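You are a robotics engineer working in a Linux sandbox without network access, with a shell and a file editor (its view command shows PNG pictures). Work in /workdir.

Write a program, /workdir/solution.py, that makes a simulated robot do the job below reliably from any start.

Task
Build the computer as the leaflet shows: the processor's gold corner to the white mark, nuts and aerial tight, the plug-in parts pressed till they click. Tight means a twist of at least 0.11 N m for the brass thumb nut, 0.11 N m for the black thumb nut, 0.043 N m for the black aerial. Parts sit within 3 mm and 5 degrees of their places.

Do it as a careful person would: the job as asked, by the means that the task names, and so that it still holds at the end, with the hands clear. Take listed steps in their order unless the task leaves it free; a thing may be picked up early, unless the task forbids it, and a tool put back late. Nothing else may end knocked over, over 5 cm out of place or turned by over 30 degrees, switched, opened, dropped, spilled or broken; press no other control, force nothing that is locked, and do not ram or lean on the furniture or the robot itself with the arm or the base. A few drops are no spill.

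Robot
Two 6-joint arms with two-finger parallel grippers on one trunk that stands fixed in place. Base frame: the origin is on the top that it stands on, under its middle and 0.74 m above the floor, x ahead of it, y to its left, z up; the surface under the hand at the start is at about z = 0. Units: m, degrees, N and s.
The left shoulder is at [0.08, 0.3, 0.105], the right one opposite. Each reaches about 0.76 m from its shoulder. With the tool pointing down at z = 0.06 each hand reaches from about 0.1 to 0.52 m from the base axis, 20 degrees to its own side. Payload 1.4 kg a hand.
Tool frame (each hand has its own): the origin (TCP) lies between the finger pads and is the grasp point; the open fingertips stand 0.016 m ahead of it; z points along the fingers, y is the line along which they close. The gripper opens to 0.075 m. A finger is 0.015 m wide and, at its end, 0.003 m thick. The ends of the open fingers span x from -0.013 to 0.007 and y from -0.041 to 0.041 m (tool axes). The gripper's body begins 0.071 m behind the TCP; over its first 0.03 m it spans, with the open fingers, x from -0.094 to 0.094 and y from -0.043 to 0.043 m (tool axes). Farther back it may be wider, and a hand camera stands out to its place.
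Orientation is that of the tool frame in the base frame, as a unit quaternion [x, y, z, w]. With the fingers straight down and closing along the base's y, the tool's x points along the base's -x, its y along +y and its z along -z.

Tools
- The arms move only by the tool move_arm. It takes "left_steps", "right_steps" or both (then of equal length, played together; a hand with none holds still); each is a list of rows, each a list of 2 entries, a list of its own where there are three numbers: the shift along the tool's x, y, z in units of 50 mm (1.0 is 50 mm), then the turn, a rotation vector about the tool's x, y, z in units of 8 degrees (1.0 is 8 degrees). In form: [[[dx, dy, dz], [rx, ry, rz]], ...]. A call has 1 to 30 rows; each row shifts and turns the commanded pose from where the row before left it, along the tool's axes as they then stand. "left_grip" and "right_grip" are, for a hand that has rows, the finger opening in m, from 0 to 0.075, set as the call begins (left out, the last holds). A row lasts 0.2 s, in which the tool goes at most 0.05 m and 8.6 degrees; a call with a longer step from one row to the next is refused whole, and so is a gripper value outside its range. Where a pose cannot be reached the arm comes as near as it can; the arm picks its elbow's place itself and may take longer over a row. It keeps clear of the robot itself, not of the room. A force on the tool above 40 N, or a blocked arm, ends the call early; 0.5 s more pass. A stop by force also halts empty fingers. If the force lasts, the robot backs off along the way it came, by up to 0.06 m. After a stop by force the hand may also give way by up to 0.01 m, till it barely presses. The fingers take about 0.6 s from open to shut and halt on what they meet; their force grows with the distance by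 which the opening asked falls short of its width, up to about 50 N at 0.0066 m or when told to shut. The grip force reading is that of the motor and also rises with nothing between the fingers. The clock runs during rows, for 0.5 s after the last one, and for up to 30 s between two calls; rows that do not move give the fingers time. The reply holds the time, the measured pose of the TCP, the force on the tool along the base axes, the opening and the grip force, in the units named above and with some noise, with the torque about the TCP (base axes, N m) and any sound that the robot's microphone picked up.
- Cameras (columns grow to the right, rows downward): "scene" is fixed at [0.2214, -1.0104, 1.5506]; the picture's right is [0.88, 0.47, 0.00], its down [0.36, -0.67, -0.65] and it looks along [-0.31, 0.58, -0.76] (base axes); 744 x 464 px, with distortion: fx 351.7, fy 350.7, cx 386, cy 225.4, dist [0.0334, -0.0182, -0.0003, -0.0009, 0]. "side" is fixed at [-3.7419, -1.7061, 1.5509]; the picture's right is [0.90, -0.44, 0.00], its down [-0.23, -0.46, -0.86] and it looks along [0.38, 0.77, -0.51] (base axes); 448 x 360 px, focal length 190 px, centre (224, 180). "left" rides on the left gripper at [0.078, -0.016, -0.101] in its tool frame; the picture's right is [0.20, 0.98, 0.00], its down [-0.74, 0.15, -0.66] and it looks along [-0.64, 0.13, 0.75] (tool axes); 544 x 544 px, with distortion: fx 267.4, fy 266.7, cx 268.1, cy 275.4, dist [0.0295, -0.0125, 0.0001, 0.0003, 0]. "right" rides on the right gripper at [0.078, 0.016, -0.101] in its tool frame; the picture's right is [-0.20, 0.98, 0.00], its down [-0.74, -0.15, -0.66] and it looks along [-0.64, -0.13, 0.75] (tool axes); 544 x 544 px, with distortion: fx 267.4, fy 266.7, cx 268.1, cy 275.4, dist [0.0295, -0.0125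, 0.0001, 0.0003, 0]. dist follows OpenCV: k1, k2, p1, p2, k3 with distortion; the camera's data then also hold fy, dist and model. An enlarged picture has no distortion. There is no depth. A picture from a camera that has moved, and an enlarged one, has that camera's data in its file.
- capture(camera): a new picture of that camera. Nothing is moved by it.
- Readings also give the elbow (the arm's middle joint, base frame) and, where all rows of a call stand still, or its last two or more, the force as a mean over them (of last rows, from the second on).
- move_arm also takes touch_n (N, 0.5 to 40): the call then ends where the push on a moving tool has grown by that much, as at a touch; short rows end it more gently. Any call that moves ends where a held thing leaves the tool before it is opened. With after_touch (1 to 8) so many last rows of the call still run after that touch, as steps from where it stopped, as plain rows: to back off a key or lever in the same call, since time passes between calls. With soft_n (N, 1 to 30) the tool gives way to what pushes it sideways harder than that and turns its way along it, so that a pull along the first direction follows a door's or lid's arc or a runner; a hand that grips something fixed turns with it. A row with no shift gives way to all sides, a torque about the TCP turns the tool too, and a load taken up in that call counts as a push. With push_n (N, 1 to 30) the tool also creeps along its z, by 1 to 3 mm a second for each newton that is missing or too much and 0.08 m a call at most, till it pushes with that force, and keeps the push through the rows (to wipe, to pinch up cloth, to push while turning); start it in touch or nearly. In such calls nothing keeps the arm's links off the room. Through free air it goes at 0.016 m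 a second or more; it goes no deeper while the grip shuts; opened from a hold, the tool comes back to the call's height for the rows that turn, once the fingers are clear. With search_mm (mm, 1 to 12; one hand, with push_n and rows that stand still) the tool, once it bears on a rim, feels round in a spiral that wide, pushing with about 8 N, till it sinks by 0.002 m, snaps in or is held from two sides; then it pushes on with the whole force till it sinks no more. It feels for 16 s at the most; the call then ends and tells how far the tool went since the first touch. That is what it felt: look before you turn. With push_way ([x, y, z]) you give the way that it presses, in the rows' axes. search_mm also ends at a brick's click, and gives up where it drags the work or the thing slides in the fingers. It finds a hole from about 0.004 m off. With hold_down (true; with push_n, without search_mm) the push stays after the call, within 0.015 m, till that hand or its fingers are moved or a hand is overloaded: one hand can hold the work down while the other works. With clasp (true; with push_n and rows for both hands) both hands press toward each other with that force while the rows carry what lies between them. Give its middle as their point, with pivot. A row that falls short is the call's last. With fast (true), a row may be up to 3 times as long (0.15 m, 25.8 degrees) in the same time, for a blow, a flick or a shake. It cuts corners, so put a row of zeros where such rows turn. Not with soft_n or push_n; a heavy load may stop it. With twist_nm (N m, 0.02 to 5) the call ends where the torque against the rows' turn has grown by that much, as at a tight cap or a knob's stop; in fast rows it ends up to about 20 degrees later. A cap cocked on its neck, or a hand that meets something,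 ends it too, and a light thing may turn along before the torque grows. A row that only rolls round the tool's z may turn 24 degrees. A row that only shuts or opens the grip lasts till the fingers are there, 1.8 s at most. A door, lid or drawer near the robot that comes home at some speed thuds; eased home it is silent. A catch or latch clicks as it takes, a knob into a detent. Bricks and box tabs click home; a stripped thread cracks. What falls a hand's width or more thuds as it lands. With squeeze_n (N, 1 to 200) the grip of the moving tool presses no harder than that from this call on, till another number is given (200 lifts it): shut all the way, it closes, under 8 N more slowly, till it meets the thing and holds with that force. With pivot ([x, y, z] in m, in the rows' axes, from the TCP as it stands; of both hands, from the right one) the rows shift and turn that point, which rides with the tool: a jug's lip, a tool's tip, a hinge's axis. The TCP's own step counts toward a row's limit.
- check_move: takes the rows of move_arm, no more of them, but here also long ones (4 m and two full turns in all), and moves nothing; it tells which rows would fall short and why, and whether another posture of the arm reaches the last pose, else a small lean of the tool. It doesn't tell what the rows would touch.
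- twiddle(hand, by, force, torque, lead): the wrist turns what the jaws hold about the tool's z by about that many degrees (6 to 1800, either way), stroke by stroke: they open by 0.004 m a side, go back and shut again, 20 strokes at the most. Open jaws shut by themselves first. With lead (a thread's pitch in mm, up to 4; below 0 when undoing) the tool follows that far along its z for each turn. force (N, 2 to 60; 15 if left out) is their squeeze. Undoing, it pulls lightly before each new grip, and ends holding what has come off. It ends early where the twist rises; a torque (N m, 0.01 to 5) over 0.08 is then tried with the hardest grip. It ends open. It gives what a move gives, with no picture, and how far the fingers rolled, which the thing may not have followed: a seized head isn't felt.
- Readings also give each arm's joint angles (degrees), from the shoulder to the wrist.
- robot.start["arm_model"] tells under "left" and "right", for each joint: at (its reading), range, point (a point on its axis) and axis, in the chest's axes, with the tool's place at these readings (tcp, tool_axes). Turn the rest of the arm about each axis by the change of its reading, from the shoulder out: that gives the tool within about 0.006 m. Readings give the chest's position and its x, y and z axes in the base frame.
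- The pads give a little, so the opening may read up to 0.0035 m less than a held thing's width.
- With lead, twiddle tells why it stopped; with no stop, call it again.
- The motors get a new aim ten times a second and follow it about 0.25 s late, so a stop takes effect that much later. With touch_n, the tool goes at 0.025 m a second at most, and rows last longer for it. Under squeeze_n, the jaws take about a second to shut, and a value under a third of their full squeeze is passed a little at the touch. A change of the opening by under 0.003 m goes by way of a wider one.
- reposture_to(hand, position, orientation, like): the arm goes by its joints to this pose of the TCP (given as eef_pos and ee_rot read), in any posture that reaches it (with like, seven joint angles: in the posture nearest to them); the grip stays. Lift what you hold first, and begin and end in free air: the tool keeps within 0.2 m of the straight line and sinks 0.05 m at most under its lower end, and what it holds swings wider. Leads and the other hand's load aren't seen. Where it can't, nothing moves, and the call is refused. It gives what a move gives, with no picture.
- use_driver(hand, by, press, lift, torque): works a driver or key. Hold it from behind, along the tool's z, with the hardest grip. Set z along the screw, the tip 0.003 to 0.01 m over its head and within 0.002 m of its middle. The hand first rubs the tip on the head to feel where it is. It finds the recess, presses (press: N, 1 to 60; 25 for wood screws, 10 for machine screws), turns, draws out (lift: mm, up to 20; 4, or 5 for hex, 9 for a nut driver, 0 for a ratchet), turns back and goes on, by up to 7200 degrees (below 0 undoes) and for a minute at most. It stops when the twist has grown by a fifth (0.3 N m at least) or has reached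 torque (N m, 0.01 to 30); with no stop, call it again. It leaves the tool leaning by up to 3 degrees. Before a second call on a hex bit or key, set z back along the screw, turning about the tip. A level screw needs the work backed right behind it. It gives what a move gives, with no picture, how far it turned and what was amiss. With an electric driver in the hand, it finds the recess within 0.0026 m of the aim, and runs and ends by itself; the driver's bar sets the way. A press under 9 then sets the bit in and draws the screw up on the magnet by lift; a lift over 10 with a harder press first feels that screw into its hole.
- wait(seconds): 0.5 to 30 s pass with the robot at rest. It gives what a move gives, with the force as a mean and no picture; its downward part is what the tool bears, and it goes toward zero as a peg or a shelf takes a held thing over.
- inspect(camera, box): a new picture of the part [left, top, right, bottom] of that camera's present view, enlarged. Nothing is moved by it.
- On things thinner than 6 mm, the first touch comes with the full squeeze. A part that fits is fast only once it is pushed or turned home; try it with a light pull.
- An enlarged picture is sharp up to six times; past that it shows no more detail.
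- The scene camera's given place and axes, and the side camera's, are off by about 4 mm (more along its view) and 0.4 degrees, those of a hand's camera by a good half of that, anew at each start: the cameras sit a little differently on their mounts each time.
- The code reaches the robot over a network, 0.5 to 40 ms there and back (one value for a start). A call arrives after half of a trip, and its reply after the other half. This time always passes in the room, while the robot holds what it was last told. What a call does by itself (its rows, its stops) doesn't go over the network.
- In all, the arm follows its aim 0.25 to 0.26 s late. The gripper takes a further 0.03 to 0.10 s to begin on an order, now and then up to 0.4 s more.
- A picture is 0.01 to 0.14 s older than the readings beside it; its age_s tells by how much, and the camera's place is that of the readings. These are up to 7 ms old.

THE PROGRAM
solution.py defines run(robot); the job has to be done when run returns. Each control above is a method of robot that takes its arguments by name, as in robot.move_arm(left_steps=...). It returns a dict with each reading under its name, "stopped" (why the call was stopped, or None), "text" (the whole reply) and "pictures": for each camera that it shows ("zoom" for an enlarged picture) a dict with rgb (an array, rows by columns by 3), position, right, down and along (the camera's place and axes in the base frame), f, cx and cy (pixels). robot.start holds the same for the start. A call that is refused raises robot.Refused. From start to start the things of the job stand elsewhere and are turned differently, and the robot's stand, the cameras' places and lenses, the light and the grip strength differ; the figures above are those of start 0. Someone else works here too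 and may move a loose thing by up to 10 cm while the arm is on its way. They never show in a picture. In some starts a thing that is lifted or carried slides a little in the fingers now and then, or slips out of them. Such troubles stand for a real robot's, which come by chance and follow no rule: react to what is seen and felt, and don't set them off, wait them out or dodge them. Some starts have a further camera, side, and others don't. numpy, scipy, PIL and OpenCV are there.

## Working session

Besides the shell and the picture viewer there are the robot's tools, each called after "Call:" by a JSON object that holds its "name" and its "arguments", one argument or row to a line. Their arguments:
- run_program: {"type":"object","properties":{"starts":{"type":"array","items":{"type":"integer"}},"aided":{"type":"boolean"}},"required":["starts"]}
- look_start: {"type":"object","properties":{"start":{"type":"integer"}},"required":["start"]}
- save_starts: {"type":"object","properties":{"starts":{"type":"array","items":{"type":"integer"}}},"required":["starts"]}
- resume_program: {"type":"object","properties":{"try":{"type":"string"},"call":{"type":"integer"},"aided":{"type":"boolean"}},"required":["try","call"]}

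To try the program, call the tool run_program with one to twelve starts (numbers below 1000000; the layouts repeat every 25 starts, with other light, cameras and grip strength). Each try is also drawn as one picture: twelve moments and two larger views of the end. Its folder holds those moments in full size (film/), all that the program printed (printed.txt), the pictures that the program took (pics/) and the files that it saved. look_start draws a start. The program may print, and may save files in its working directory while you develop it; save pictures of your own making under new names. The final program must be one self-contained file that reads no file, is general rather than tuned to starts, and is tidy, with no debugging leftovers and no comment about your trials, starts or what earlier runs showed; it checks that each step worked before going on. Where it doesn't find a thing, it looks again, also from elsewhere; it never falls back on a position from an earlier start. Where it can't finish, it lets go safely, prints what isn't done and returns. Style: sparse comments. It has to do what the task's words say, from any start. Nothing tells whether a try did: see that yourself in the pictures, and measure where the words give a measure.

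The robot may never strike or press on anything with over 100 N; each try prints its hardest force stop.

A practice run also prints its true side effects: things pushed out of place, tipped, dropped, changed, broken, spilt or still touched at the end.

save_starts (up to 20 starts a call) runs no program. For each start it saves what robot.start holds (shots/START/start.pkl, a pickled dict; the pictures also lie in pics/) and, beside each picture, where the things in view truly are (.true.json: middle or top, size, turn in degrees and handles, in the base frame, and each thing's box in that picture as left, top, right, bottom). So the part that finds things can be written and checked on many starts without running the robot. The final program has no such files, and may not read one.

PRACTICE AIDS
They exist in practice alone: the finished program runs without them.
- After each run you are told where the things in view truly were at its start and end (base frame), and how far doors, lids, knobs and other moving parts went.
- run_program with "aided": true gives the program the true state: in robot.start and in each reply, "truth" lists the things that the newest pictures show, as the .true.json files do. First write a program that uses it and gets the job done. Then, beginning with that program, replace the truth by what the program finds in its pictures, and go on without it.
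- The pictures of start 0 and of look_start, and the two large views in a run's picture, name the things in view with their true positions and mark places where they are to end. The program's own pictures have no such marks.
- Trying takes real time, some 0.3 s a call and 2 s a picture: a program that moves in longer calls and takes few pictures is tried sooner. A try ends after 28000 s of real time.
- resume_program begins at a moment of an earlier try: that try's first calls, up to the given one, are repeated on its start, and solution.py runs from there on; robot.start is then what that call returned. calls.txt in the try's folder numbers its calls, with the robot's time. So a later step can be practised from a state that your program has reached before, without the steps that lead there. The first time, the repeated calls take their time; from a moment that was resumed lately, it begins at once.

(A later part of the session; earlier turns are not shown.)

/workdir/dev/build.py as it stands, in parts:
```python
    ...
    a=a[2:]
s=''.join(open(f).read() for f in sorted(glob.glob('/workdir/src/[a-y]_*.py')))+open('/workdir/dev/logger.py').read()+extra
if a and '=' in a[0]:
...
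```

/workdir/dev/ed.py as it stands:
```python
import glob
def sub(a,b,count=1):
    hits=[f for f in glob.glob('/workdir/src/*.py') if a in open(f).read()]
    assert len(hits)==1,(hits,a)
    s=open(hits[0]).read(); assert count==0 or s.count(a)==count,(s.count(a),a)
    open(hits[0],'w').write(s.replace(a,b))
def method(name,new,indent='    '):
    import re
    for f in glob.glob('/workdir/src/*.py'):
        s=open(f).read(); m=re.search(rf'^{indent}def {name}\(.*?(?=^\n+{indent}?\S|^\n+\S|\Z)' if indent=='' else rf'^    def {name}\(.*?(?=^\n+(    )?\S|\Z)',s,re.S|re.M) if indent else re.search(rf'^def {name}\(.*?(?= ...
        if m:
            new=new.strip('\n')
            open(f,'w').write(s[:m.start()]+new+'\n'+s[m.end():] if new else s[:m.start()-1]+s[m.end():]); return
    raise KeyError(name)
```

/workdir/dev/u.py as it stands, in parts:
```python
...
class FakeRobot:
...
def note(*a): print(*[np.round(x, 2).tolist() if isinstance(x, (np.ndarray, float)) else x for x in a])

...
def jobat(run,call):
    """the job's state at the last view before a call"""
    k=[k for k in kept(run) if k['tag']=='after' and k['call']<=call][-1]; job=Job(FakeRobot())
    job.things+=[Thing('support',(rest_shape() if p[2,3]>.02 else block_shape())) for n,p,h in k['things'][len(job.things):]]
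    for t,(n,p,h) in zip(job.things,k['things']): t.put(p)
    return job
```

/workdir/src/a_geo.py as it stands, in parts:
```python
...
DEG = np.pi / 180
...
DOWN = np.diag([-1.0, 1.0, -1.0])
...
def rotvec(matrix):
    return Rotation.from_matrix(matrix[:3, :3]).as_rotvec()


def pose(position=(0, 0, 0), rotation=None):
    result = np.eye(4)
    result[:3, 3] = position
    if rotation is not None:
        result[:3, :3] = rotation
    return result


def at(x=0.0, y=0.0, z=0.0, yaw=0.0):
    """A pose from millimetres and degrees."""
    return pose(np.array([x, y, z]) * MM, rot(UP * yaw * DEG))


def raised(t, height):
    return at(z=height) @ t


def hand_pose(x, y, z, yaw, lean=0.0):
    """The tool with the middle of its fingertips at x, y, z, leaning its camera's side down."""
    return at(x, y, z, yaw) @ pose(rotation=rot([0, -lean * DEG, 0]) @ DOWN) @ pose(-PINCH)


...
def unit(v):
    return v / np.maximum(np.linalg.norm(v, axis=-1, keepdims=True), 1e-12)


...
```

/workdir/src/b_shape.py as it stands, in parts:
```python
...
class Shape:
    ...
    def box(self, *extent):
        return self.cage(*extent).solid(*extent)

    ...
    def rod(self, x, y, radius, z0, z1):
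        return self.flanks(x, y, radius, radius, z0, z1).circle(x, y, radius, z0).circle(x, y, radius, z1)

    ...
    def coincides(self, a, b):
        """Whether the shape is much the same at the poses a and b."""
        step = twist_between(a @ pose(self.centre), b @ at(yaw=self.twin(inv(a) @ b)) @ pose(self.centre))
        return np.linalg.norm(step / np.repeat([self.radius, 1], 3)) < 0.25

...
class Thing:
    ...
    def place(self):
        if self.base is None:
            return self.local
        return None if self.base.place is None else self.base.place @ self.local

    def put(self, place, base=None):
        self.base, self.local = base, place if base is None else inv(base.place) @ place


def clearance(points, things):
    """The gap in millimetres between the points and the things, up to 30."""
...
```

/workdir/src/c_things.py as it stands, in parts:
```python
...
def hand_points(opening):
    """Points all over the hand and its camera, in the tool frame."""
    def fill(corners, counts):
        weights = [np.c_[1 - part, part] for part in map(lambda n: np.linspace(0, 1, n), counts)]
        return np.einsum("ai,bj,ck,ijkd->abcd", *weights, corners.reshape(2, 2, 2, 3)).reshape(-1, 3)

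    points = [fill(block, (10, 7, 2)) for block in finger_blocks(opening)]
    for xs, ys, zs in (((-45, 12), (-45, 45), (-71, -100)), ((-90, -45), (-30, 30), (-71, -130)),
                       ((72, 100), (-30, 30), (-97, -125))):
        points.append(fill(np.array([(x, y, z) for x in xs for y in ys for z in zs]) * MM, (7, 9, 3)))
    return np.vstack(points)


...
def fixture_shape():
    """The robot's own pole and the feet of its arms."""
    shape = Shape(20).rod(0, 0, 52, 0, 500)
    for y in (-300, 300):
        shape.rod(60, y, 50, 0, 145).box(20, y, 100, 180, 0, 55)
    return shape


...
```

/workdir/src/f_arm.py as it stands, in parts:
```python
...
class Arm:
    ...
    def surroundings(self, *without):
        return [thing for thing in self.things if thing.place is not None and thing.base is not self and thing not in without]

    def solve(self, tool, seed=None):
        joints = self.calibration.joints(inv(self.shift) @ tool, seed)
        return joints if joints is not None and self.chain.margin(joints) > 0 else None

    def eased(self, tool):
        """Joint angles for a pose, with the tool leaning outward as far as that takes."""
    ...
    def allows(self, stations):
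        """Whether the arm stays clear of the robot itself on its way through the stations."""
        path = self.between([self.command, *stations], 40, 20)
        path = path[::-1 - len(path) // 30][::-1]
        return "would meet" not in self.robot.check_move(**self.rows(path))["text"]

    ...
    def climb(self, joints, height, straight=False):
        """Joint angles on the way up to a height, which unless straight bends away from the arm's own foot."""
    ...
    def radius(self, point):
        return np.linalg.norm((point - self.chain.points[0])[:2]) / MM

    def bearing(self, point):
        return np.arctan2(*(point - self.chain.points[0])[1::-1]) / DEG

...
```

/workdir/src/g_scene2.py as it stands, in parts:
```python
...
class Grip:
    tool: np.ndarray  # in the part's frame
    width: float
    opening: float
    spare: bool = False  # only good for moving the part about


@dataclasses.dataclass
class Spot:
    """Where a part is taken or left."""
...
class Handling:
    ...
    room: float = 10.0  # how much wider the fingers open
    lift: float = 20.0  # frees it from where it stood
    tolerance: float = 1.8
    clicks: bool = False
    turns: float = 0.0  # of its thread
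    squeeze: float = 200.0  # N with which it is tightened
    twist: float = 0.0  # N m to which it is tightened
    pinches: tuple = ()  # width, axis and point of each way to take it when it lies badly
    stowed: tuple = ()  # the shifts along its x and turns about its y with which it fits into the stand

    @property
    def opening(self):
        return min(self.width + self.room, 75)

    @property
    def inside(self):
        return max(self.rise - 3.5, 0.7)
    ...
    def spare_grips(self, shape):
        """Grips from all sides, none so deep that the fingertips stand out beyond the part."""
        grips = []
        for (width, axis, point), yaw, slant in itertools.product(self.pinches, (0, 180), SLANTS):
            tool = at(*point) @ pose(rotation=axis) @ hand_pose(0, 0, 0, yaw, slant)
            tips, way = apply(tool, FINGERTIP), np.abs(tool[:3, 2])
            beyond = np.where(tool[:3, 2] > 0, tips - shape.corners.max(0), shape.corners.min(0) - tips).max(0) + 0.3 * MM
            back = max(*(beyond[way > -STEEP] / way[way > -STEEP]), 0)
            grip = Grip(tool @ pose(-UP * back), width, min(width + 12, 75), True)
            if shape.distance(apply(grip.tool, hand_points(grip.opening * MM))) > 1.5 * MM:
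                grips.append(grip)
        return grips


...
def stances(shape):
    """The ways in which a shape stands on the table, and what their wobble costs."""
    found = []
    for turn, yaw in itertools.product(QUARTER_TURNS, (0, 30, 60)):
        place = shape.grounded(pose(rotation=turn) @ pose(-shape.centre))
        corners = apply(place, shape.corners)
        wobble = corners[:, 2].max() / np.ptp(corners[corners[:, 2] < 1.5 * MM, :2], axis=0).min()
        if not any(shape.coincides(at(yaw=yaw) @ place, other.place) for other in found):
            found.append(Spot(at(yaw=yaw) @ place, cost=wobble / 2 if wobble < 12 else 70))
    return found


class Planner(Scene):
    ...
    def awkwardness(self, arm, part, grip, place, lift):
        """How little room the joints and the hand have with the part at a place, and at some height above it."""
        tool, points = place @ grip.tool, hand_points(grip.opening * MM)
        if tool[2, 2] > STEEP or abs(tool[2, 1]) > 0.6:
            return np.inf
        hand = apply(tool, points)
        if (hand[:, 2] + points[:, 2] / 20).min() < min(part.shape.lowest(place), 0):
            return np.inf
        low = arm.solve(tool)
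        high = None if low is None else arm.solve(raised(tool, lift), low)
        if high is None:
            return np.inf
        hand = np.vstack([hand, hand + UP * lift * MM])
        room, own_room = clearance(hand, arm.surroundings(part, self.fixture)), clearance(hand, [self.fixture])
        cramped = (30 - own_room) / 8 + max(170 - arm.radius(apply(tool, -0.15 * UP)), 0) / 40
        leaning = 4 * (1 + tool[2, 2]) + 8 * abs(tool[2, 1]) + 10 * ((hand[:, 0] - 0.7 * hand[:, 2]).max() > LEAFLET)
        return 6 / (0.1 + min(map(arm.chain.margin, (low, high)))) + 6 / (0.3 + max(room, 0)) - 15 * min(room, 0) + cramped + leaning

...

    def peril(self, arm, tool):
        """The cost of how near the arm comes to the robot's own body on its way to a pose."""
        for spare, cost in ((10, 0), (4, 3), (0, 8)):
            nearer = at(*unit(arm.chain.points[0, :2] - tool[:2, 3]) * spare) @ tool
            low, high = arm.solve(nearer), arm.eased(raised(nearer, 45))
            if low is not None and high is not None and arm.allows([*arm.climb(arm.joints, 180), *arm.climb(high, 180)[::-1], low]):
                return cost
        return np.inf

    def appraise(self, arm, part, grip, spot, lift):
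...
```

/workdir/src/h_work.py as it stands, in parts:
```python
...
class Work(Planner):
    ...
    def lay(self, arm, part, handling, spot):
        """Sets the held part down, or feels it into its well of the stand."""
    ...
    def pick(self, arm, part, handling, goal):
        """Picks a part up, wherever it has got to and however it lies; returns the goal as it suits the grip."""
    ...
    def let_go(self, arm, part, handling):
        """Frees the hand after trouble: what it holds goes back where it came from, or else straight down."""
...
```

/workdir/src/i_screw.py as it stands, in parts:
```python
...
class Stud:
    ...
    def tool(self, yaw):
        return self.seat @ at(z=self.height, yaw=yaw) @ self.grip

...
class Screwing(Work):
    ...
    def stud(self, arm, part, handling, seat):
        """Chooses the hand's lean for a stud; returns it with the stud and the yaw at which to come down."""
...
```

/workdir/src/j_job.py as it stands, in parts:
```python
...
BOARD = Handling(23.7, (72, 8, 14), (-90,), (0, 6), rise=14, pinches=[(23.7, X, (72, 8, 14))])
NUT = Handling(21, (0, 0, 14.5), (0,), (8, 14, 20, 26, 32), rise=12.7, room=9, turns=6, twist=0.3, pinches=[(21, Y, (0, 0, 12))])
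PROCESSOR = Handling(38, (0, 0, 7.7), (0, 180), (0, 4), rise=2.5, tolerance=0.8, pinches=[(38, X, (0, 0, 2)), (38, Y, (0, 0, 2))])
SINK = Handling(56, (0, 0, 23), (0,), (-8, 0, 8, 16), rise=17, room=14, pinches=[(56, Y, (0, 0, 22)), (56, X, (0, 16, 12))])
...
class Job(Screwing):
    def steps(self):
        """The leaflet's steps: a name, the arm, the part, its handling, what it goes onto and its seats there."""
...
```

```bash
cd /workdir && python - <<'E'
import sys; sys.path.insert(0,'/workdir/dev')
from ed import *
sub('''shape.rod(60, y, 50, 0, 145).box(20, y, 100, 180, 0, 55)''','''shape.rod(60, y, 45, 0, 145).box(60, y, 72, 200, 0, 20)''')
sub('''((-90, -45), (-30, 30), (-71, -130)),''','''((-110, -45), (-30, 30), (-71, -130)),''')
sub('''    spare: bool = False  # only good for moving the part about
''','''    spare: bool = False  # only good for moving the part about
    aside: float = 0.0  # how far the closing fingers draw the part
''')
sub('''    stowed: tuple = ()''','''    asides: tuple = ()  # how far it may stand off the middle of the fingers, where the robot's own body is in the way
    stowed: tuple = ()''')
sub('''        """Grips from all sides, none so deep that the fingertips stand out beyond the part."""
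        grips = []
''','''        """Grips from all sides, none so deep that the fingertips stand out beyond the part."""
        grips = [Grip(hand_pose(*self.point, 0, lean) @ at(y=aside), self.width, self.opening + 2 * abs(aside), True, aside)
                 for aside in self.asides for lean in (-24, -32, -39)]
''')
sub('''turns=6, twist=0.3, pinches=[(21, Y, (0, 0, 12))])''','''turns=6, twist=0.3,
               pinches=[(21, Y, (0, 0, 12))], asides=(-22, 0, 22))''')
sub('''clearance(hand, arm.surroundings(part, self.fixture)), clearance''','''clearance(hand, arm.surroundings(part)), clearance''')
method('peril','''    def peril(self, arm, tool):
        """The cost of how near the arm comes to the robot's own body on its way to a pose."""
        def passes(spare):
            nearer = at(*unit(arm.chain.points[0, :2] - tool[:2, 3]) * spare) @ tool
            low, high = arm.solve(nearer), arm.eased(raised(nearer, 45))
            return low is not None and high is not None and arm.allows([*arm.climb(arm.joints, 180), *arm.climb(high, 180)[::-1], low])

        return np.inf if not passes(1) else 0 if passes(10) else 3 if passes(5) else 12
''')
E
./py <<'E'
import u,time
FakeRobot.check_move=lambda s,**k:{'text':''}
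job=jobat('026_start0',640); arm=job.right; part=job.brass[1]
part.put(at(114,-368,0,arm.bearing(part.place[:3,3])))
for g in NUT.spare_grips(part.shape)[:9]:
    print(g.aside,round(rotvec(g.tool[:3,:3]@DOWN)[1]/DEG),' '.join(f'{job.awkwardness(arm,part,g,part.place@at(yaw=y),26):4.0f}' for y in range(-15,106,15)))
job=jobat('022_start48',10**6)
for name,arm,part,h,base,seat,*_ in job.steps():
    if h.turns:
        later=[s[2] for s in job.steps()[[s[0] for s in job.steps()].index(name)+1:] if s[2] is not part]
        old=[(t,t.local) for t in later]
        for t in later: t.local=None
        print(name,job.stud(arm,part,h,base.place@seat)[0])
        for t,l in old: t.local=l
E
grep -h arcs runs/022_start48/log.txt runs/026_start3/log.txt
```

```text
-22 24  172   72    7    6    4    5    7   32  116
-22 32  169   77    4    3    4    5    8   37   93
-22 39  171   81    5    4    6    6    8  226  231
0 24   56   53   29   14   48   11    8   32  116
0 32   59   57   34    7    5    6   12   38   98
0 39   61   60   38    8    6    6  159  228  231
22 24   56   53   29   41  104  148  316  472  665
22 32   59   57   34    7   47  154  320  415  660
22 39   61   60   38    8   50  158  322  383  605
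arcs [None, (154, -26), (144, -16), (144, -16), (144, -16)]
brass nut A 14
arcs [(147, 87), (147, 87), (-13, -63), (127, 87), (127, 87)]
brass nut B 8
arcs [None, None, (79, 19), (99, -1), (109, -11)]
far black nut 32
arcs [None, (137, -23), (137, -23), (137, -23), (137, -23)]
near black nut 14
arcs [None, None, (79, 19), (99, -1), (109, -11)]
tightening the far black nut 32
arcs [(74, 14), (94, -6), (104, -16), (104, -16)]
aerial 38
[116] arcs [(174, -46), (164, -36), (154, -26), (154, -26), (144, -26)]
[217] arcs [(147, 27), (147, 27), (137, 27), (127, 37), (127, 37)]
[460] arcs [None, None, (99, -1), (109, -11), (119, -21)]
[574] arcs [(147, -53), (147, -33), (137, -33), (137, -23), (137, -23)]
[661] arcs [None, None, (99, -1), (109, -11), (119, -21)]
[1056] arcs [(84, 4), (94, -16), (104, -16), (104, -16)]
[384] arcs [(84, 4), (104, -6), (104, -16), (114, -16)]
[406] arcs [(84, 4), (104, -6), (104, -16), (114, -16)]
```

```bash
cd /workdir && cat > tmp/arcs.py <<'E'
FakeRobot.check_move=lambda s,**k:{'text':''}
job=jobat('022_start48',10**6)
for name,arm,part,h,base,seat,*_ in job.steps():
    if h.turns:
        later=[s[2] for s in job.steps()[[s[0] for s in job.steps()].index(name)+1:] if s[2] is not part]
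        old=[(t,t.local) for t in later]
        for t in later: t.local=None
        job.stud(arm,part,h,base.place@seat)[0]
        for t,l in old: t.local=l
E
sed -i 's/((-110, -45)/((-90, -45)/' src/c_things.py; ./py < tmp/arcs.py; sed -i 's/((-90, -45)/((-110, -45)/' src/c_things.py
```

```text
arcs [None, (154, -26), (144, -16), (144, -16), (144, -16)]
arcs [(147, 87), (147, 87), (-13, -63), (127, 87), (127, 87)]
arcs [None, None, (79, 19), (99, -1), (109, -11)]
arcs [None, (137, -23), (137, -23), (137, -23), (137, -23)]
arcs [None, None, (79, 19), (99, -1), (109, -11)]
arcs [(74, 14), (94, -6), (104, -16), (104, -16)]
```

```bash
cd /workdir; for a in "2 memory" "5 memory" "6 memory" "7 network" "8 network" "10 brass"; do set -- $a; echo "--- $a"; sed -n "/===== .*$2/,/FAILED/p" runs/026_start$1/log.txt | grep -E "examine|choose|RETRY|stopped" | cut -c1-150 | uniq | head -9; done
```

```text
--- 2 memory
[245] choose memory stick (3.5 0.8) (0 0 29 0 -16 0) (4 16 104 46 91 7) 7 2
[262] RETRY the memory stick was let fall 
[289] examine memory stick 0.71 1156 (421.05 -210.85 3.21 -96.49 0.66 -3.66)
[294] choose memory stick (32.3 79.1 81.3 11.1 9.5 0.8) (43.62 -7.08 16.8 85.58 -32.85 -32.85) (21 15 122 4 109 14) (148.47 -517.56 66.5 -104.09 37.89
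[341] examine memory stick 0.03 1110 (141.19 -513.8 73.89 -36.48 -86.74 -25.83)
[365] examine memory stick 0.77 1151 (170.94 -489.57 1.53 -81.54 -36.85 39.59)
[370] choose memory stick (1.5 9.1 7.4 77.3 76 0.8) (5.77 -6.41 16.8 85.58 32.85 32.85) (-18 11 140 50 127 -59) (386.53 -271.86 74.67 -2.68 -89.96 -2.
[386] RETRY something is in the way at the memory stick 
[394] choose memory stick (1.5 9.1 7.4 77.3 76 0.8) (-5.77 6.41 16.8 39.46 -102.8 -102.8) (-19 11 141 48 128 -60) (386.53 -271.86 74.67 -125.53 3.73 1
--- 5 memory
[244] choose memory stick (2.3 0.8) (0 0 29 0 -8 0) (16 18 101 50 92 -2) 7 2
[261] RETRY the memory stick was let fall 
[288] examine memory stick 0.72 1066 (389.19 -182.58 -1.4 2.4 -101.28 -148.37)
[288] RETRY there is no way to grip the memory stick 
[315] examine memory stick 0.74 1059 (389.33 -182.51 -1.49 -68.79 -1.76 0.23)
[315] RETRY there is no way to grip the memory stick 
--- 6 memory
[296] choose memory stick (2.3 0.9) (0 0 29 0 -8 0) (13 23 94 56 89 9) 8 2
[313] RETRY the memory stick was let fall 
[340] examine memory stick 0.7 1158 (413.18 -177.63 -1.15 -1.77 95.91 151.33)
[340] RETRY there is no way to grip the memory stick 
[367] examine memory stick 0.71 1107 (413.42 -178.11 -1.05 -64.85 -1.21 -0.85)
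[367] RETRY there is no way to grip the memory stick 
--- 7 network
[248] choose network card (2 0.8) (-4.05 0 50 7.85 -7.85 89.75) (-6 18 98 69 78 -110) 5 2
[265] RETRY the network card was let fall 
[316] examine network card 0.32 1363 (520.9 -67.49 24.8 43.53 19.1 140.73)
[328] examine network card 0.35 814 (403.66 5.37 -0.99 -22.18 -47.58 67.83)
[352] examine network card 0.3 581 (348.78 -37.63 30.4 -103.18 -101.88 -27.27)
[376] examine network card 0.24 1439 (532.15 -527.44 43.17 -11.48 160.88 18.1)
[388] examine network card 0.32 1195 (493.14 -529.14 93.43 -141.63 -7.57 -74.9)
[412] examine network card 0.11 1559 (440.45 -412.46 128.31 97.01 -139.03 -12.71)
[437] examine network card 0.17 1233 (110.54 -37.02 -5.18 -45.07 -65.68 36.83)
--- 8 network
[245] choose network card (1.5 0.7) (-4.05 0 50 7.85 -7.85 89.75) (-5 7 109 59 81 -95) 7 2
[262] RETRY the network card was let fall 
[289] examine network card 0.66 866 (372.98 -10.02 51.22 -112.4 -112.7 -31.11)
[296] choose network card (78.6 76.3 77.5 10.4 10.4 8.5 7.5 0.7) (-6.45 36 45 110.4 110.4 -29.58) (39 19 118 -1 92 43) (187.34 -522.6 62 155.88 -90 0)
[315] RETRY something is in the way at the network card 
[325] choose network card (79.2 76.5 77.5 10.4 10.4 8.5 7.5 0.7) (-4.05 -6 46 110.4 110.4 -29.58) (44 14 125 -4 95 47) (187.34 -522.6 62 155.88 -90 0)
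[339] >> move_arm 468.1 stopped in row 2 (right hand): the force on the tool passed its limit at 40 N (the readings are from after the stop); the comm
[340] RETRY the right arm was stopped 
[343] FAILED the right arm was stopped
--- 10 brass
[459] choose brass nut (4.2 1.8) (0 0 14.5 0 -20 0) (-27 -20 144 65 71 -106) 25 9
[474] RETRY the brass nut was let fall 
[501] examine brass nut 0.7 679 (356.26 -266.21 19.2 72.34 67.22 -70.29)
[504] choose brass nut (64.2 7.4 6.6 1.7) (0 0 12 0 42 0) (-14 20 110 66 43 -110) (169.8 -490.52 0 0 0 -165) 867 4
[532] examine brass nut 0.67 676 (356.67 -266.2 19.15 85.46 37.7 -41.58)
[540] choose brass nut (45.8 6.9 8.2 7.4 6.6 1.7) (0 0 12 0 90 0) (14 4 126 41 94 -77) (177.3 -490.53 10.6 0 -90 0) 895 7
[568] examine brass nut 0.68 726 (356.31 -266.37 19.23 82.83 -41.88 37.51)
[571] choose brass nut (65.1 7.4 6.6 1.7) (0 0 12 0 42 0) (-14 21 110 67 43 -110) (169.8 -490.52 0 0 0 -165) 867 4
[600] examine brass nut 0.7 742 (356.33 -266.22 19.26 85.88 -31.43 26.82)
```

```bash
cd /workdir && python - <<'E'
import sys; sys.path.insert(0,'/workdir/dev')
from ed import *
sub('''        cramped = (30''','''        if room < -2.5:
            return np.inf
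        cramped = (30''')
sub('''        if not any(shape.coincides(at(yaw=yaw) @ place, other.place) for other in found):
            found.append(Spot(at(yaw=yaw) @ place, cost=wobble / 2 if wobble < 12 else 70))''','''        if wobble < 12 and not any(shape.coincides(at(yaw=yaw) @ place, other.place) for other in found):
            found.append(Spot(at(yaw=yaw) @ place, cost=wobble / 2))''')
E
cat > dev/x_fetch.py <<'E'


def x_fetch(job):
    def perform2(arm, part, handling, base, seat, *a):
        if arm.radius(part.place[:3, 3]) > 128: return
        job.board.put(job.frame.place @ at(0, 55, 11.6))
        try:
            job.pick(arm, part, dataclasses.replace(handling, leans=(8,)), base.place @ at(77, -77))
            job.lay(arm, part, handling, job.origin)
        except Trouble as t:
            note('FAILED', str(t)); print('FAILED', t); job.let_go(arm, part, handling)
    job.perform = perform2
E
python dev/build.py --x dev/x_fetch.py x_fetch nut_B
```

```text
(no output)
```

Call:
{"name": "run_program", "arguments": {
  "starts": [0,3,7,8,11,9,20,22,24],
  "aided": true
}}

```text
start 0: the program ran to its end; ended at 242 s after 211 calls; force stops 0; side effects: none; picture: runs/028_start0/film.png
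truly, at the start (base frame, m): main board middle [0.425, 0.275, 0.05], turned -89.0 degrees; processor middle [0.291, 0.465, 0.018], turned -21.0 degrees; heat sink middle [0.16, 0.122, 0.02], turned -23.0 degrees; power supply middle [0.234, -0.243, 0.023], turned 27.0 degrees; black thumb nut middle [0.193, -0.345, 0.008], turned -112.0 degrees; memory stick middle [0.404, -0.196, 0.025], turned -93.0 degrees; disk drive middle [0.464, -0.304, 0.058], turned -93.0 degrees; brass thumb nut middle [0.114, -0.368, 0.008], turned -119.0 degrees; black thumb nut middle [0.268, -0.382, 0.008], turned -112.0 degrees; memory stick middle [0.402, -0.232, 0.025], turned -93.0 degrees; disk drive middle [0.422, -0.301, 0.058], turned -93.0 degrees; cooling fan middle [0.246, 0.332, 0.008], turned -88.0 degrees; network card middle [0.374, -0.298, 0.039], turned -93.0 degrees; orange boot stick middle [0.336, -0.27, 0.034], turned -93.0 degrees; black aerial middle [0.333, -0.32, 0.058], turned -93.0 degrees; parts stand middle [0.4, -0.262, 0.013], turned -93.0 degrees
truly, at the end (base frame, m): main board middle [0.425, 0.275, 0.05], turned -89.0 degrees; processor middle [0.291, 0.465, 0.018], turned -21.0 degrees; heat sink middle [0.16, 0.122, 0.02], turned -23.0 degrees; power supply middle [0.234, -0.243, 0.023], turned 27.0 degrees; memory stick middle [0.404, -0.196, 0.025], turned -93.0 degrees; disk drive middle [0.464, -0.304, 0.058], turned -93.0 degrees; brass thumb nut middle [0.189, -0.455, 0.008], turned 108.0 degrees; black thumb nut middle [0.268, -0.382, 0.008], turned -112.0 degrees; memory stick middle [0.402, -0.232, 0.025], turned -93.0 degrees; disk drive middle [0.422, -0.301, 0.058], turned -93.0 degrees; cooling fan middle [0.246, 0.332, 0.008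], turned -88.0 degrees; network card middle [0.374, -0.298, 0.039], turned -93.0 degrees; orange boot stick middle [0.336, -0.27, 0.034], turned -93.0 degrees; black aerial middle [0.333, -0.32, 0.058], turned -93.0 degrees; pink block middle [0.291, 0.465, 0.008], turned -111.0 degrees; parts stand middle [0.4, -0.262, 0.013], turned -93.0 degrees
The computer is built.

start 3: the program ran to its end; ended at 206 s after 138 calls; force stops 0; side effects: none; picture: runs/028_start3/film.png
truly, at the start (base frame, m): main board middle [0.428, 0.267, 0.05], turned -85.0 degrees; processor middle [0.385, 0.468, 0.018], turned -3.0 degrees; heat sink middle [0.142, 0.14, 0.02], turned -19.0 degrees; power supply middle [0.243, -0.234, 0.023], turned 8.0 degrees; memory stick middle [0.409, -0.223, 0.025], turned -83.0 degrees; disk drive middle [0.488, -0.318, 0.058], turned -83.0 degrees; black thumb nut middle [0.288, -0.437, 0.008], turned -74.0 degrees; memory stick middle [0.414, -0.259, 0.025], turned -83.0 degrees; disk drive middle [0.446, -0.323, 0.058], turned -83.0 degrees; cooling fan middle [0.305, 0.411, 0.008], turned -74.0 degrees; network card middle [0.399, -0.328, 0.039], turned -83.0 degrees; orange boot stick middle [0.356, -0.309, 0.034], turned -83.0 degrees; black aerial middle [0.362, -0.358, 0.058], turned -83.0 degrees; board rest middle [0.428, 0.267, 0.011], turned -85.0 degrees; parts stand middle [0.418, -0.288, 0.013], turned -83.0 degrees; pink block middle [0.385, 0.468, 0.008], turned -93.0 degrees
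truly, at the end (base frame, m): main board middle [0.428, 0.267, 0.05], turned -85.0 degrees; heat sink middle [0.142, 0.14, 0.02], turned -19.0 degrees; power supply middle [0.243, -0.234, 0.023], turned 8.0 degrees; brass thumb nut middle [0.13, -0.159, 0.008], turned -131.0 degrees; black thumb nut middle [0.246, -0.343, 0.008], turned -107.0 degrees; memory stick middle [0.409, -0.223, 0.025], turned -83.0 degrees; disk drive middle [0.488, -0.318, 0.058], turned -83.0 degrees; brass thumb nut middle [0.131, -0.404, 0.008], turned -102.0 degrees; black thumb nut middle [0.288, -0.437, 0.008], turned -74.0 degrees; memory stick middle [0.414, -0.259, 0.025], turned -83.0 degrees; disk drive middle [0.446, -0.323, 0.058], turned -83.0 degrees; cooling fan middle [0.305, 0.411, 0.008], turned -74.0 degrees; network card middle [0.399, -0.328, 0.039], turned -83.0 degrees; orange boot stick middle [0.356, -0.309, 0.034], turned -83.0 degrees; black aerial middle [0.362, -0.358, 0.058], turned -83.0 degrees; parts stand middle [0.418, -0.288, 0.013], turned -83.0 degrees
The computer is built.

start 7: the program ran to its end; ended at 231 s after 179 calls; force stops 0; side effects: none; picture: runs/028_start7/film.png
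truly, at the start (base frame, m): main board middle [0.397, 0.277, 0.05], turned -88.0 degrees; processor middle [0.429, 0.43, 0.018], turned 9.0 degrees; heat sink middle [0.187, 0.233, 0.02], turned 30.0 degrees; power supply middle [0.232, -0.231, 0.023], turned 6.0 degrees; memory stick middle [0.398, -0.232, 0.025], turned -73.0 degrees; disk drive middle [0.492, -0.311, 0.058], turned -73.0 degrees; black thumb nut middle [0.279, -0.398, 0.008], turned -110.0 degrees; memory stick middle [0.409, -0.266, 0.025], turned -73.0 degrees; disk drive middle [0.452, -0.324, 0.058], turned -73.0 degrees; cooling fan middle [0.197, 0.369, 0.008], turned -108.0 degrees; network card middle [0.406, -0.337, 0.039], turned -73.0 degrees; orange boot stick middle [0.36, -0.325, 0.034], turned -73.0 degrees; black aerial middle [0.375, -0.373, 0.058], turned -73.0 degrees; parts stand middle [0.418, -0.295, 0.013], turned -73.0 degrees; pink block middle [0.429, 0.43, 0.008], turned -81.0 degrees; leaflet middle [0.613, 0.07, 0.133], turned -88.0 degrees
truly, at the end (base frame, m): main board middle [0.397, 0.277, 0.05], turned -88.0 degrees; processor middle [0.429, 0.43, 0.018], turned 9.0 degrees; heat sink middle [0.187, 0.233, 0.02], turned 30.0 degrees; power supply middle [0.232, -0.231, 0.023], turned 6.0 degrees; memory stick middle [0.398, -0.232, 0.025], turned -73.0 degrees; disk drive middle [0.492, -0.311, 0.058], turned -73.0 degrees; brass thumb nut middle [0.213, -0.49, 0.008], turned -177.0 degrees; black thumb nut middle [0.279, -0.398, 0.008], turned -110.0 degrees; memory stick middle [0.409, -0.266, 0.025], turned -73.0 degrees; disk drive middle [0.452, -0.324, 0.058], turned -73.0 degrees; cooling fan middle [0.197, 0.369, 0.008], turned -108.0 degrees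; network card middle [0.406, -0.337, 0.039], turned -73.0 degrees; orange boot stick middle [0.36, -0.325, 0.034], turned -73.0 degrees; black aerial middle [0.375, -0.373, 0.058], turned -73.0 degrees; pink block middle [0.429, 0.43, 0.008], turned -81.0 degrees; board rest middle [0.397, 0.277, 0.011], turned -88.0 degrees
The computer is built.

start 8: the program ran to its end; ended at 180 s after 139 calls; force stops 0; side effects: none; picture: runs/028_start8/film.png
truly, at the start (base frame, m): main board middle [0.426, 0.277, 0.05], turned -88.0 degrees; processor middle [0.312, 0.466, 0.018], turned -25.0 degrees; heat sink middle [0.141, 0.187, 0.02], turned -27.0 degrees; power supply middle [0.125, -0.153, 0.023], turned -11.0 degrees; memory stick middle [0.41, -0.239, 0.025], turned -94.0 degrees; disk drive middle [0.469, -0.348, 0.058], turned -94.0 degrees; black thumb nut middle [0.344, -0.441, 0.008], turned -125.0 degrees; memory stick middle [0.408, -0.275, 0.025], turned -94.0 degrees; disk drive middle [0.427, -0.345, 0.058], turned -94.0 degrees; cooling fan middle [0.203, 0.393, 0.008], turned -69.0 degrees; network card middle [0.38, -0.341, 0.039], turned -94.0 degrees; orange boot stick middle [0.341, -0.313, 0.034], turned -94.0 degrees; black aerial middle [0.338, -0.363, 0.058], turned -94.0 degrees; parts stand middle [0.406, -0.305, 0.013], turned -94.0 degrees; board rest middle [0.426, 0.277, 0.011], turned -88.0 degrees; pink block middle [0.312, 0.466, 0.008], turned -115.0 degrees
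truly, at the end (base frame, m): main board middle [0.426, 0.277, 0.05], turned -88.0 degrees; heat sink middle [0.141, 0.187, 0.02], turned -27.0 degrees; power supply middle [0.125, -0.153, 0.023], turned -11.0 degrees; brass thumb nut middle [0.184, -0.514, 0.008], turned -71.0 degrees; memory stick middle [0.41, -0.239, 0.025], turned -94.0 degrees; disk drive middle [0.469, -0.348, 0.058], turned -94.0 degrees; black thumb nut middle [0.344, -0.441, 0.008], turned -125.0 degrees; memory stick middle [0.408, -0.275, 0.025], turned -94.0 degrees; disk drive middle [0.427, -0.345, 0.058], turned -94.0 degrees; cooling fan middle [0.203, 0.393, 0.008], turned -69.0 degrees; network card middle [0.38, -0.341, 0.039], turned -94.0 degrees; orange boot stick middle [0.341, -0.313, 0.034], turned -94.0 degrees; black aerial middle [0.338, -0.363, 0.058], turned -94.0 degrees; parts stand middle [0.406, -0.305, 0.013], turned -94.0 degrees; board rest middle [0.426, 0.277, 0.011], turned -88.0 degrees
The computer is built.

start 11: the program ran to its end; ended at 135 s after 98 calls; force stops 0; side effects: none; picture: runs/028_start11/film.png
truly, at the start (base frame, m): main board middle [0.416, 0.272, 0.05], turned -102.0 degrees; processor middle [0.351, 0.459, 0.018], turned 25.0 degrees; power supply middle [0.268, -0.234, 0.023], turned 19.0 degrees; memory stick middle [0.42, -0.187, 0.025], turned -91.0 degrees; disk drive middle [0.485, -0.292, 0.058], turned -91.0 degrees; memory stick middle [0.42, -0.223, 0.025], turned -91.0 degrees; disk drive middle [0.443, -0.291, 0.058], turned -91.0 degrees; cooling fan middle [0.251, 0.36, 0.008], turned -87.0 degrees; network card middle [0.396, -0.29, 0.039], turned -91.0 degrees; orange boot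 stick middle [0.356, -0.264, 0.034], turned -91.0 degrees; black aerial middle [0.355, -0.314, 0.058], turned -91.0 degrees; board rest middle [0.416, 0.272, 0.011], turned -102.0 degrees; parts stand middle [0.42, -0.253, 0.013], turned -91.0 degrees; pink block middle [0.351, 0.459, 0.008], turned -65.0 degrees; computer frame middle [0.35, 0.0, 0.016], turned -90.0 degrees; leaflet middle [0.658, -0.079, 0.133], turned -89.0 degrees
truly, at the end (base frame, m): main board middle [0.416, 0.272, 0.05], turned -102.0 degrees; power supply middle [0.268, -0.234, 0.023], turned 19.0 degrees; brass thumb nut middle [0.131, -0.323, 0.008], turned -103.0 degrees; memory stick middle [0.42, -0.187, 0.025], turned -91.0 degrees; disk drive middle [0.485, -0.292, 0.058], turned -91.0 degrees; brass thumb nut middle [0.196, -0.368, 0.008], turned -108.0 degrees; black thumb nut middle [0.256, -0.357, 0.008], turned -89.0 degrees; memory stick middle [0.42, -0.223, 0.025], turned -91.0 degrees; disk drive middle [0.443, -0.291, 0.058], turned -91.0 degrees; network card middle [0.396, -0.29, 0.039], turned -91.0 degrees; orange boot stick middle [0.356, -0.264, 0.034], turned -91.0 degrees; black aerial middle [0.355, -0.314, 0.058], turned -91.0 degrees; board rest middle [0.416, 0.272, 0.011], turned -102.0 degrees; parts stand middle [0.42, -0.253, 0.013], turned -91.0 degrees
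FAILED something is in the way at the brass nut
The computer is built.

start 9: the program ran to its end; ended at 139 s after 97 calls; force stops 0; side effects: none; picture: runs/028_start9/film.png
truly, at the start (base frame, m): main board middle [0.401, 0.262, 0.05], turned -81.0 degrees; heat sink middle [0.212, 0.245, 0.02], turned -33.0 degrees; power supply middle [0.165, -0.131, 0.023], turned 4.0 degrees; memory stick middle [0.428, -0.226, 0.025], turned -95.0 degrees; disk drive middle [0.485, -0.335, 0.058], turned -95.0 degrees; brass thumb nut middle [0.357, -0.419, 0.008], turned -57.0 degrees; memory stick middle [0.425, -0.262, 0.025], turned -95.0 degrees; disk drive middle [0.443, -0.331, 0.058], turned -95.0 degrees; cooling fan middle [0.245, 0.36, 0.008], turned -83.0 degrees; network card middle [0.396, -0.326, 0.039], turned -95.0 degrees; orange boot stick middle [0.358, -0.298, 0.034], turned -95.0 degrees; black aerial middle [0.353, -0.348, 0.058], turned -95.0 degrees; board rest middle [0.401, 0.262, 0.011], turned -81.0 degrees; parts stand middle [0.422, -0.291, 0.013], turned -95.0 degrees; computer frame middle [0.35, 0.0, 0.016], turned -90.0 degrees; masking tape middle [0.66, 0.5, 0.013], turned -90.0 degrees
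truly, at the end (base frame, m): main board middle [0.401, 0.262, 0.05], turned -81.0 degrees; heat sink middle [0.212, 0.245, 0.02], turned -33.0 degrees; power supply middle [0.165, -0.131, 0.023], turned 4.0 degrees; brass thumb nut middle [0.14, -0.32, 0.008], turned -62.0 degrees; black thumb nut middle [0.235, -0.337, 0.008], turned -83.0 degrees; memory stick middle [0.428, -0.226, 0.025], turned -95.0 degrees; disk drive middle [0.485, -0.335, 0.058], turned -95.0 degrees; brass thumb nut middle [0.357, -0.419, 0.008], turned -57.0 degrees; black thumb nut middle [0.233, -0.355, 0.01], turned 164.0 degrees; memory stick middle [0.425, -0.262, 0.025], turned -95.0 degrees; disk drive middle [0.443, -0.331, 0.058], turned -95.0 degrees; network card middle [0.396, -0.326, 0.039], turned -95.0 degrees; orange boot stick middle [0.358, -0.298, 0.034], turned -95.0 degrees; black aerial middle [0.351, -0.339, 0.058], turned -96.0 degrees; parts stand middle [0.422, -0.291, 0.013], turned -95.0 degrees; board rest middle [0.401, 0.262, 0.011], turned -81.0 degrees
FAILED the fingers missed the brass nut
The computer is built.

start 20: the program ran to its end; ended at 190 s after 148 calls; force stops 0; side effects: none; picture: runs/028_start20/film.png
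truly, at the start (base frame, m): main board middle [0.425, 0.266, 0.05], turned -87.0 degrees; processor middle [0.395, 0.455, 0.018], turned -9.0 degrees; heat sink middle [0.277, 0.257, 0.02], turned -7.0 degrees; power supply middle [0.158, -0.211, 0.023], turned 12.0 degrees; memory stick middle [0.419, -0.23, 0.025], turned -100.0 degrees; disk drive middle [0.467, -0.343, 0.058], turned -100.0 degrees; memory stick middle [0.413, -0.265, 0.025], turned -100.0 degrees; disk drive middle [0.425, -0.336, 0.058], turned -100.0 degrees; cooling fan middle [0.192, 0.387, 0.008], turned -77.0 degrees; network card middle [0.378, -0.327, 0.039], turned -100.0 degrees; orange boot stick middle [0.343, -0.296, 0.034], turned -100.0 degrees; black aerial middle [0.334, -0.345, 0.058], turned -100.0 degrees; parts stand middle [0.408, -0.295, 0.013], turned -100.0 degrees; board rest middle [0.425, 0.266, 0.011], turned -87.0 degrees; pink block middle [0.395, 0.455, 0.008], turned -99.0 degrees; leaflet middle [0.637, 0.118, 0.133], turned -89.0 degrees
truly, at the end (base frame, m): main board middle [0.425, 0.266, 0.05], turned -87.0 degrees; heat sink middle [0.277, 0.257, 0.02], turned -7.0 degrees; power supply middle [0.158, -0.211, 0.023], turned 12.0 degrees; brass thumb nut middle [0.143, -0.535, 0.008], turned 85.0 degrees; memory stick middle [0.419, -0.23, 0.025], turned -100.0 degrees; disk drive middle [0.467, -0.343, 0.058], turned -100.0 degrees; black thumb nut middle [0.18, -0.386, 0.008], turned -84.0 degrees; memory stick middle [0.413, -0.265, 0.025], turned -100.0 degrees; disk drive middle [0.425, -0.336, 0.058], turned -100.0 degrees; cooling fan middle [0.192, 0.387, 0.008], turned -77.0 degrees; network card middle [0.378, -0.327, 0.039], turned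 -100.0 degrees; orange boot stick middle [0.343, -0.296, 0.034], turned -100.0 degrees; black aerial middle [0.334, -0.345, 0.058], turned -100.0 degrees; parts stand middle [0.408, -0.295, 0.013], turned -100.0 degrees; board rest middle [0.425, 0.266, 0.011], turned -87.0 degrees
The computer is built.

start 22: the program ran to its end; ended at 82 s after 72 calls; force stops 0; side effects: none; picture: runs/028_start22/film.png
truly, at the start (base frame, m): main board middle [0.437, 0.274, 0.05], turned -86.0 degrees; processor middle [0.306, 0.467, 0.018], turned 11.0 degrees; heat sink middle [0.178, 0.166, 0.02], turned 8.0 degrees; power supply middle [0.189, -0.244, 0.023], turned -24.0 degrees; memory stick middle [0.427, -0.21, 0.025], turned -97.0 degrees; disk drive middle [0.479, -0.321, 0.058], turned -97.0 degrees; memory stick middle [0.422, -0.245, 0.025], turned -97.0 degrees; disk drive middle [0.437, -0.316, 0.058], turned -97.0 degrees; cooling fan middle [0.255, 0.36, 0.008], turned -99.0 degrees; network card middle [0.39, -0.309, 0.039], turned -97.0 degrees; orange boot stick middle [0.353, -0.279, 0.034], turned -97.0 degrees; black aerial middle [0.347, -0.328, 0.058], turned -97.0 degrees; board rest middle [0.437, 0.274, 0.011], turned -86.0 degrees; parts stand middle [0.418, -0.275, 0.013], turned -97.0 degrees; pink block middle [0.306, 0.467, 0.008], turned -79.0 degrees; computer frame middle [0.35, 0.0, 0.016], turned -90.0 degrees
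truly, at the end (base frame, m): main board middle [0.437, 0.274, 0.05], turned -86.0 degrees; heat sink middle [0.178, 0.166, 0.02], turned 8.0 degrees; power supply middle [0.189, -0.244, 0.023], turned -24.0 degrees; brass thumb nut middle [0.224, -0.332, 0.008], turned -109.0 degrees; black thumb nut middle [0.265, -0.25, 0.008], turned -61.0 degrees; memory stick middle [0.427, -0.21, 0.025], turned -97.0 degrees; disk drive middle [0.479, -0.321, 0.058], turned -97.0 degrees; brass thumb nut middle [0.161, -0.416, 0.008], turned -59.0 degrees; black thumb nut middle [0.267, -0.325, 0.008], turned -82.0 degrees; memory stick middle [0.422, -0.245, 0.025], turned -97.0 degrees; disk drive middle [0.437, -0.316, 0.058], turned -97.0 degrees; network card middle [0.39, -0.309, 0.039], turned -97.0 degrees; orange boot stick middle [0.353, -0.279, 0.034], turned -97.0 degrees; black aerial middle [0.347, -0.328, 0.058], turned -97.0 degrees; parts stand middle [0.418, -0.275, 0.013], turned -97.0 degrees; board rest middle [0.437, 0.274, 0.011], turned -86.0 degrees
The computer is built.

start 24: the program ran to its end; ended at 148 s after 116 calls; force stops 0; side effects: none; picture: runs/028_start24/film.png
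truly, at the start (base frame, m): main board middle [0.411, 0.268, 0.05], turned -91.0 degrees; processor middle [0.365, 0.459, 0.018], turned 29.0 degrees; heat sink middle [0.174, 0.243, 0.02], turned -18.0 degrees; memory stick middle [0.424, -0.213, 0.025], turned -85.0 degrees; disk drive middle [0.499, -0.31, 0.058], turned -85.0 degrees; black thumb nut middle [0.307, -0.366, 0.008], turned -102.0 degrees; memory stick middle [0.427, -0.249, 0.025], turned -85.0 degrees; disk drive middle [0.457, -0.314, 0.058], turned -85.0 degrees; network card middle [0.409, -0.317, 0.039], turned -85.0 degrees; orange boot stick middle [0.367, -0.296, 0.034], turned -85.0 degrees; black aerial middle [0.372, -0.346, 0.058], turned -85.0 degrees; board rest middle [0.411, 0.268, 0.011], turned -91.0 degrees; parts stand middle [0.43, -0.278, 0.013], turned -85.0 degrees; pink block middle [0.365, 0.459, 0.008], turned -61.0 degrees; computer frame middle [0.35, 0.0, 0.016], turned -90.0 degrees; leaflet middle [0.659, 0.117, 0.133], turned -92.0 degrees
truly, at the end (base frame, m): main board middle [0.411, 0.268, 0.05], turned -91.0 degrees; heat sink middle [0.174, 0.243, 0.02], turned -18.0 degrees; power supply middle [0.179, -0.211, 0.023], turned -20.0 degrees; brass thumb nut middle [0.174, -0.299, 0.008], turned -54.0 degrees; black thumb nut middle [0.265, -0.219, 0.008], turned -69.0 degrees; memory stick middle [0.424, -0.213, 0.025], turned -85.0 degrees; disk drive middle [0.499, -0.31, 0.058], turned -85.0 degrees; brass thumb nut middle [0.152, -0.418, 0.008], turned -84.0 degrees; black thumb nut middle [0.307, -0.366, 0.008], turned -102.0 degrees; memory stick middle [0.427, -0.249, 0.025], turned -85.0 degrees; disk drive middle [0.457, -0.314, 0.058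], turned -85.0 degrees; network card middle [0.409, -0.317, 0.039], turned -85.0 degrees; orange boot stick middle [0.367, -0.296, 0.034], turned -85.0 degrees; black aerial middle [0.372, -0.346, 0.058], turned -85.0 degrees; board rest middle [0.411, 0.268, 0.011], turned -91.0 degrees; parts stand middle [0.43, -0.278, 0.013], turned -85.0 degrees
The computer is built.
```

```bash
cd /workdir; for d in runs/028_*; do echo "-- $d $(grep 'found b.* nut' $d/log.txt | sed 's/.*(\([-0-9]*\)[.0-9]* \([-0-9]*\).*/\1,\2/' | xargs)"; grep -E "choose|RETRY|FAILED|meet|shut|spot" $d/log.txt | cut -c1-130 | head -7; done
```

```text
-- runs/028_start0 112,-367 149,-247 192,-344 268,-382
[118] choose brass nut (9.2 7.4 6.5 1.6) (0 -22 14.5 0 39 0) (-34 17 132 70 101 -14) (201.51 -468.53 0 0 0 -140) 688 35
[121] spot brass nut 0.97 0.96 (-1.36 1.38 3.33 0.02 0.04 -0.12)
[127] shut 18.5 (-0.67 0.22 0.1 -0.03 0.18 -0.06)
[129] >> move_arm 131.1 None right hand out of reach, approached as far as the arm can: row 3 (row 3: the arm would meet the robot
[132] >> move_arm 132.8 None right hand out of reach, approached as far as the arm can: row 1 (row 1: the arm would meet the robot
[150] choose brass nut (0.4 1.6) (0 0 14.5 0 -8 0) (-50 -3 131 46 90 1) 25 2
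[154] spot brass nut 0.05 0.0 (6.14 0.74 0.08 0 0 0)
-- runs/028_start11 194,-367 129,-324 256,-359 253,-357
[78] choose brass nut (4.4 7.3 6.4 1.6) (0 22 14.5 0 39 0) (-30 16 133 71 81 13) (185 -516.5 0 0 0 -165) 675 4
[81] spot brass nut 0.96 0.93 (-2.21 0.69 3.27 -0.01 0.01 -0.04)
[93] FAILED something is in the way at the brass nut
-- runs/028_start20 157,-296 136,-382 180,-390 238,-240
[85] choose brass nut (2.3 7 6.4 1.6) (0 0 14.5 0 32 0) (2 13 131 70 90 2) (145.5 -535.02 0 0 0 -175) 32 11
[88] spot brass nut 1.0 0.99 (-1.51 1 2.41 -0.01 -0.03 0.05)
[95] shut 19.6 (-0.92 0.51 1.35 0.25 0.2 0.14)
[117] choose brass nut (0.4 1.6) (0 0 14.5 0 -8 0) (-69 1 126 46 93 1) 25 2
[121] spot brass nut 0.99 0.91 (0.9 -1.18 -0.55 0.02 0.05 0)
[127] shut 18.6 (0.11 -0.75 1.1 -0.14 0.21 0.02)
-- runs/028_start22 161,-416 223,-333 266,-324 264,-251
-- runs/028_start24 151,-418 172,-299 264,-218 307,-367
[86] choose brass nut (9.1 1.9) (0 0 14.5 0 -8 0) (-5 -31 150 57 95 37) 25 13
[89] spot brass nut 0.9 0.78 (-0.07 0.16 -0.18 0 0.02 0.01)
[95] shut 19.5 (0.13 -0.16 0.46 0.18 0.13 -0.09)
-- runs/028_start3 110,-230 129,-408 288,-440 244,-346
[78] choose brass nut (6.7 6.8 6.4 1.4) (0 22 14.5 0 24 0) (51 -1 139 62 83 16) (145.5 -534.92 0 0 0 35) 675 4
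[81] spot brass nut 0.06 0.0 (-8.69 1.57 0.02 0 0 0)
[108] choose brass nut (0.7 1.4) (0 0 14.5 0 -8 0) (61 -23 145 57 99 96) 25 2
[111] spot brass nut 0.86 0.72 (-0.06 0.02 -0.86 -0.01 0 0)
[117] shut 19.7 (-0.06 0.31 0.94 0.14 -0.02 -0.01)
-- runs/028_start7 131,-353 164,-244 192,-347 278,-398
[87] choose brass nut (3.3 7.1 6.5 1.8) (0 22 14.5 0 32 0) (-28 13 131 71 87 6) (201.21 -468.63 0 0 0 -155) 677 7
[90] spot brass nut 0.82 0.69 (0.07 -0.04 1.62 0.01 0.02 0)
[96] shut 18.5 (-0.46 -0.57 1.42 0.11 0.24 -0.16)
[118] choose brass nut (0.4 1.8) (0 0 14.5 0 -8 0) (-49 -2 129 47 89 5) 25 2
[122] spot brass nut 0.04 0.0 (-5.2 0.74 -0.08 0 0 0)
[149] choose brass nut (0.4 1.8) (0 0 14.5 0 -8 0) (-50 3 125 47 89 4) 25 2
[152] spot brass nut 0.92 0.77 (0.32 0.33 0.43 -0.01 0.01 0)
-- runs/028_start8 121,-248 197,-319 346,-443 260,-248
[79] choose brass nut (5.4 7 6.4 1.4) (0 0 14.5 0 32 0) (17 4 140 65 82 11) (185 -516.5 0 0 0 45) 675 5
[82] spot brass nut 1.0 1.0 (-0.51 0.69 1.54 -0.04 -0.01 0.06)
[88] shut 18.5 (-0.44 -0.45 1.07 0.07 0.26 0.07)
[108] choose brass nut (0.4 1.4) (0 0 14.5 0 -8 0) (-61 0 127 43 92 -4) 25 2
[112] spot brass nut 0.93 0.79 (0.01 0.64 0.39 -0.01 0.03 0)
[118] shut 19.7 (0.39 0.88 0.65 0.01 0.11 -0.16)
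-- runs/028_start9 133,-337 358,-419 229,-379 240,-318
[78] choose brass nut (3.2 7.3 6.4 1.8) (0 22 14.5 0 39 0) (-13 18 130 73 89 2) (184.9 -516.4 0 0 0 -165) 675 4
[81] spot brass nut 0.9 0.86 (1.11 -1.31 1.66 0 0.01 -0.01)
[92] shut 26.0 (0.22 0.13 0.78 0.22 0.39 0.21)
[92] FAILED the fingers missed the brass nut
```

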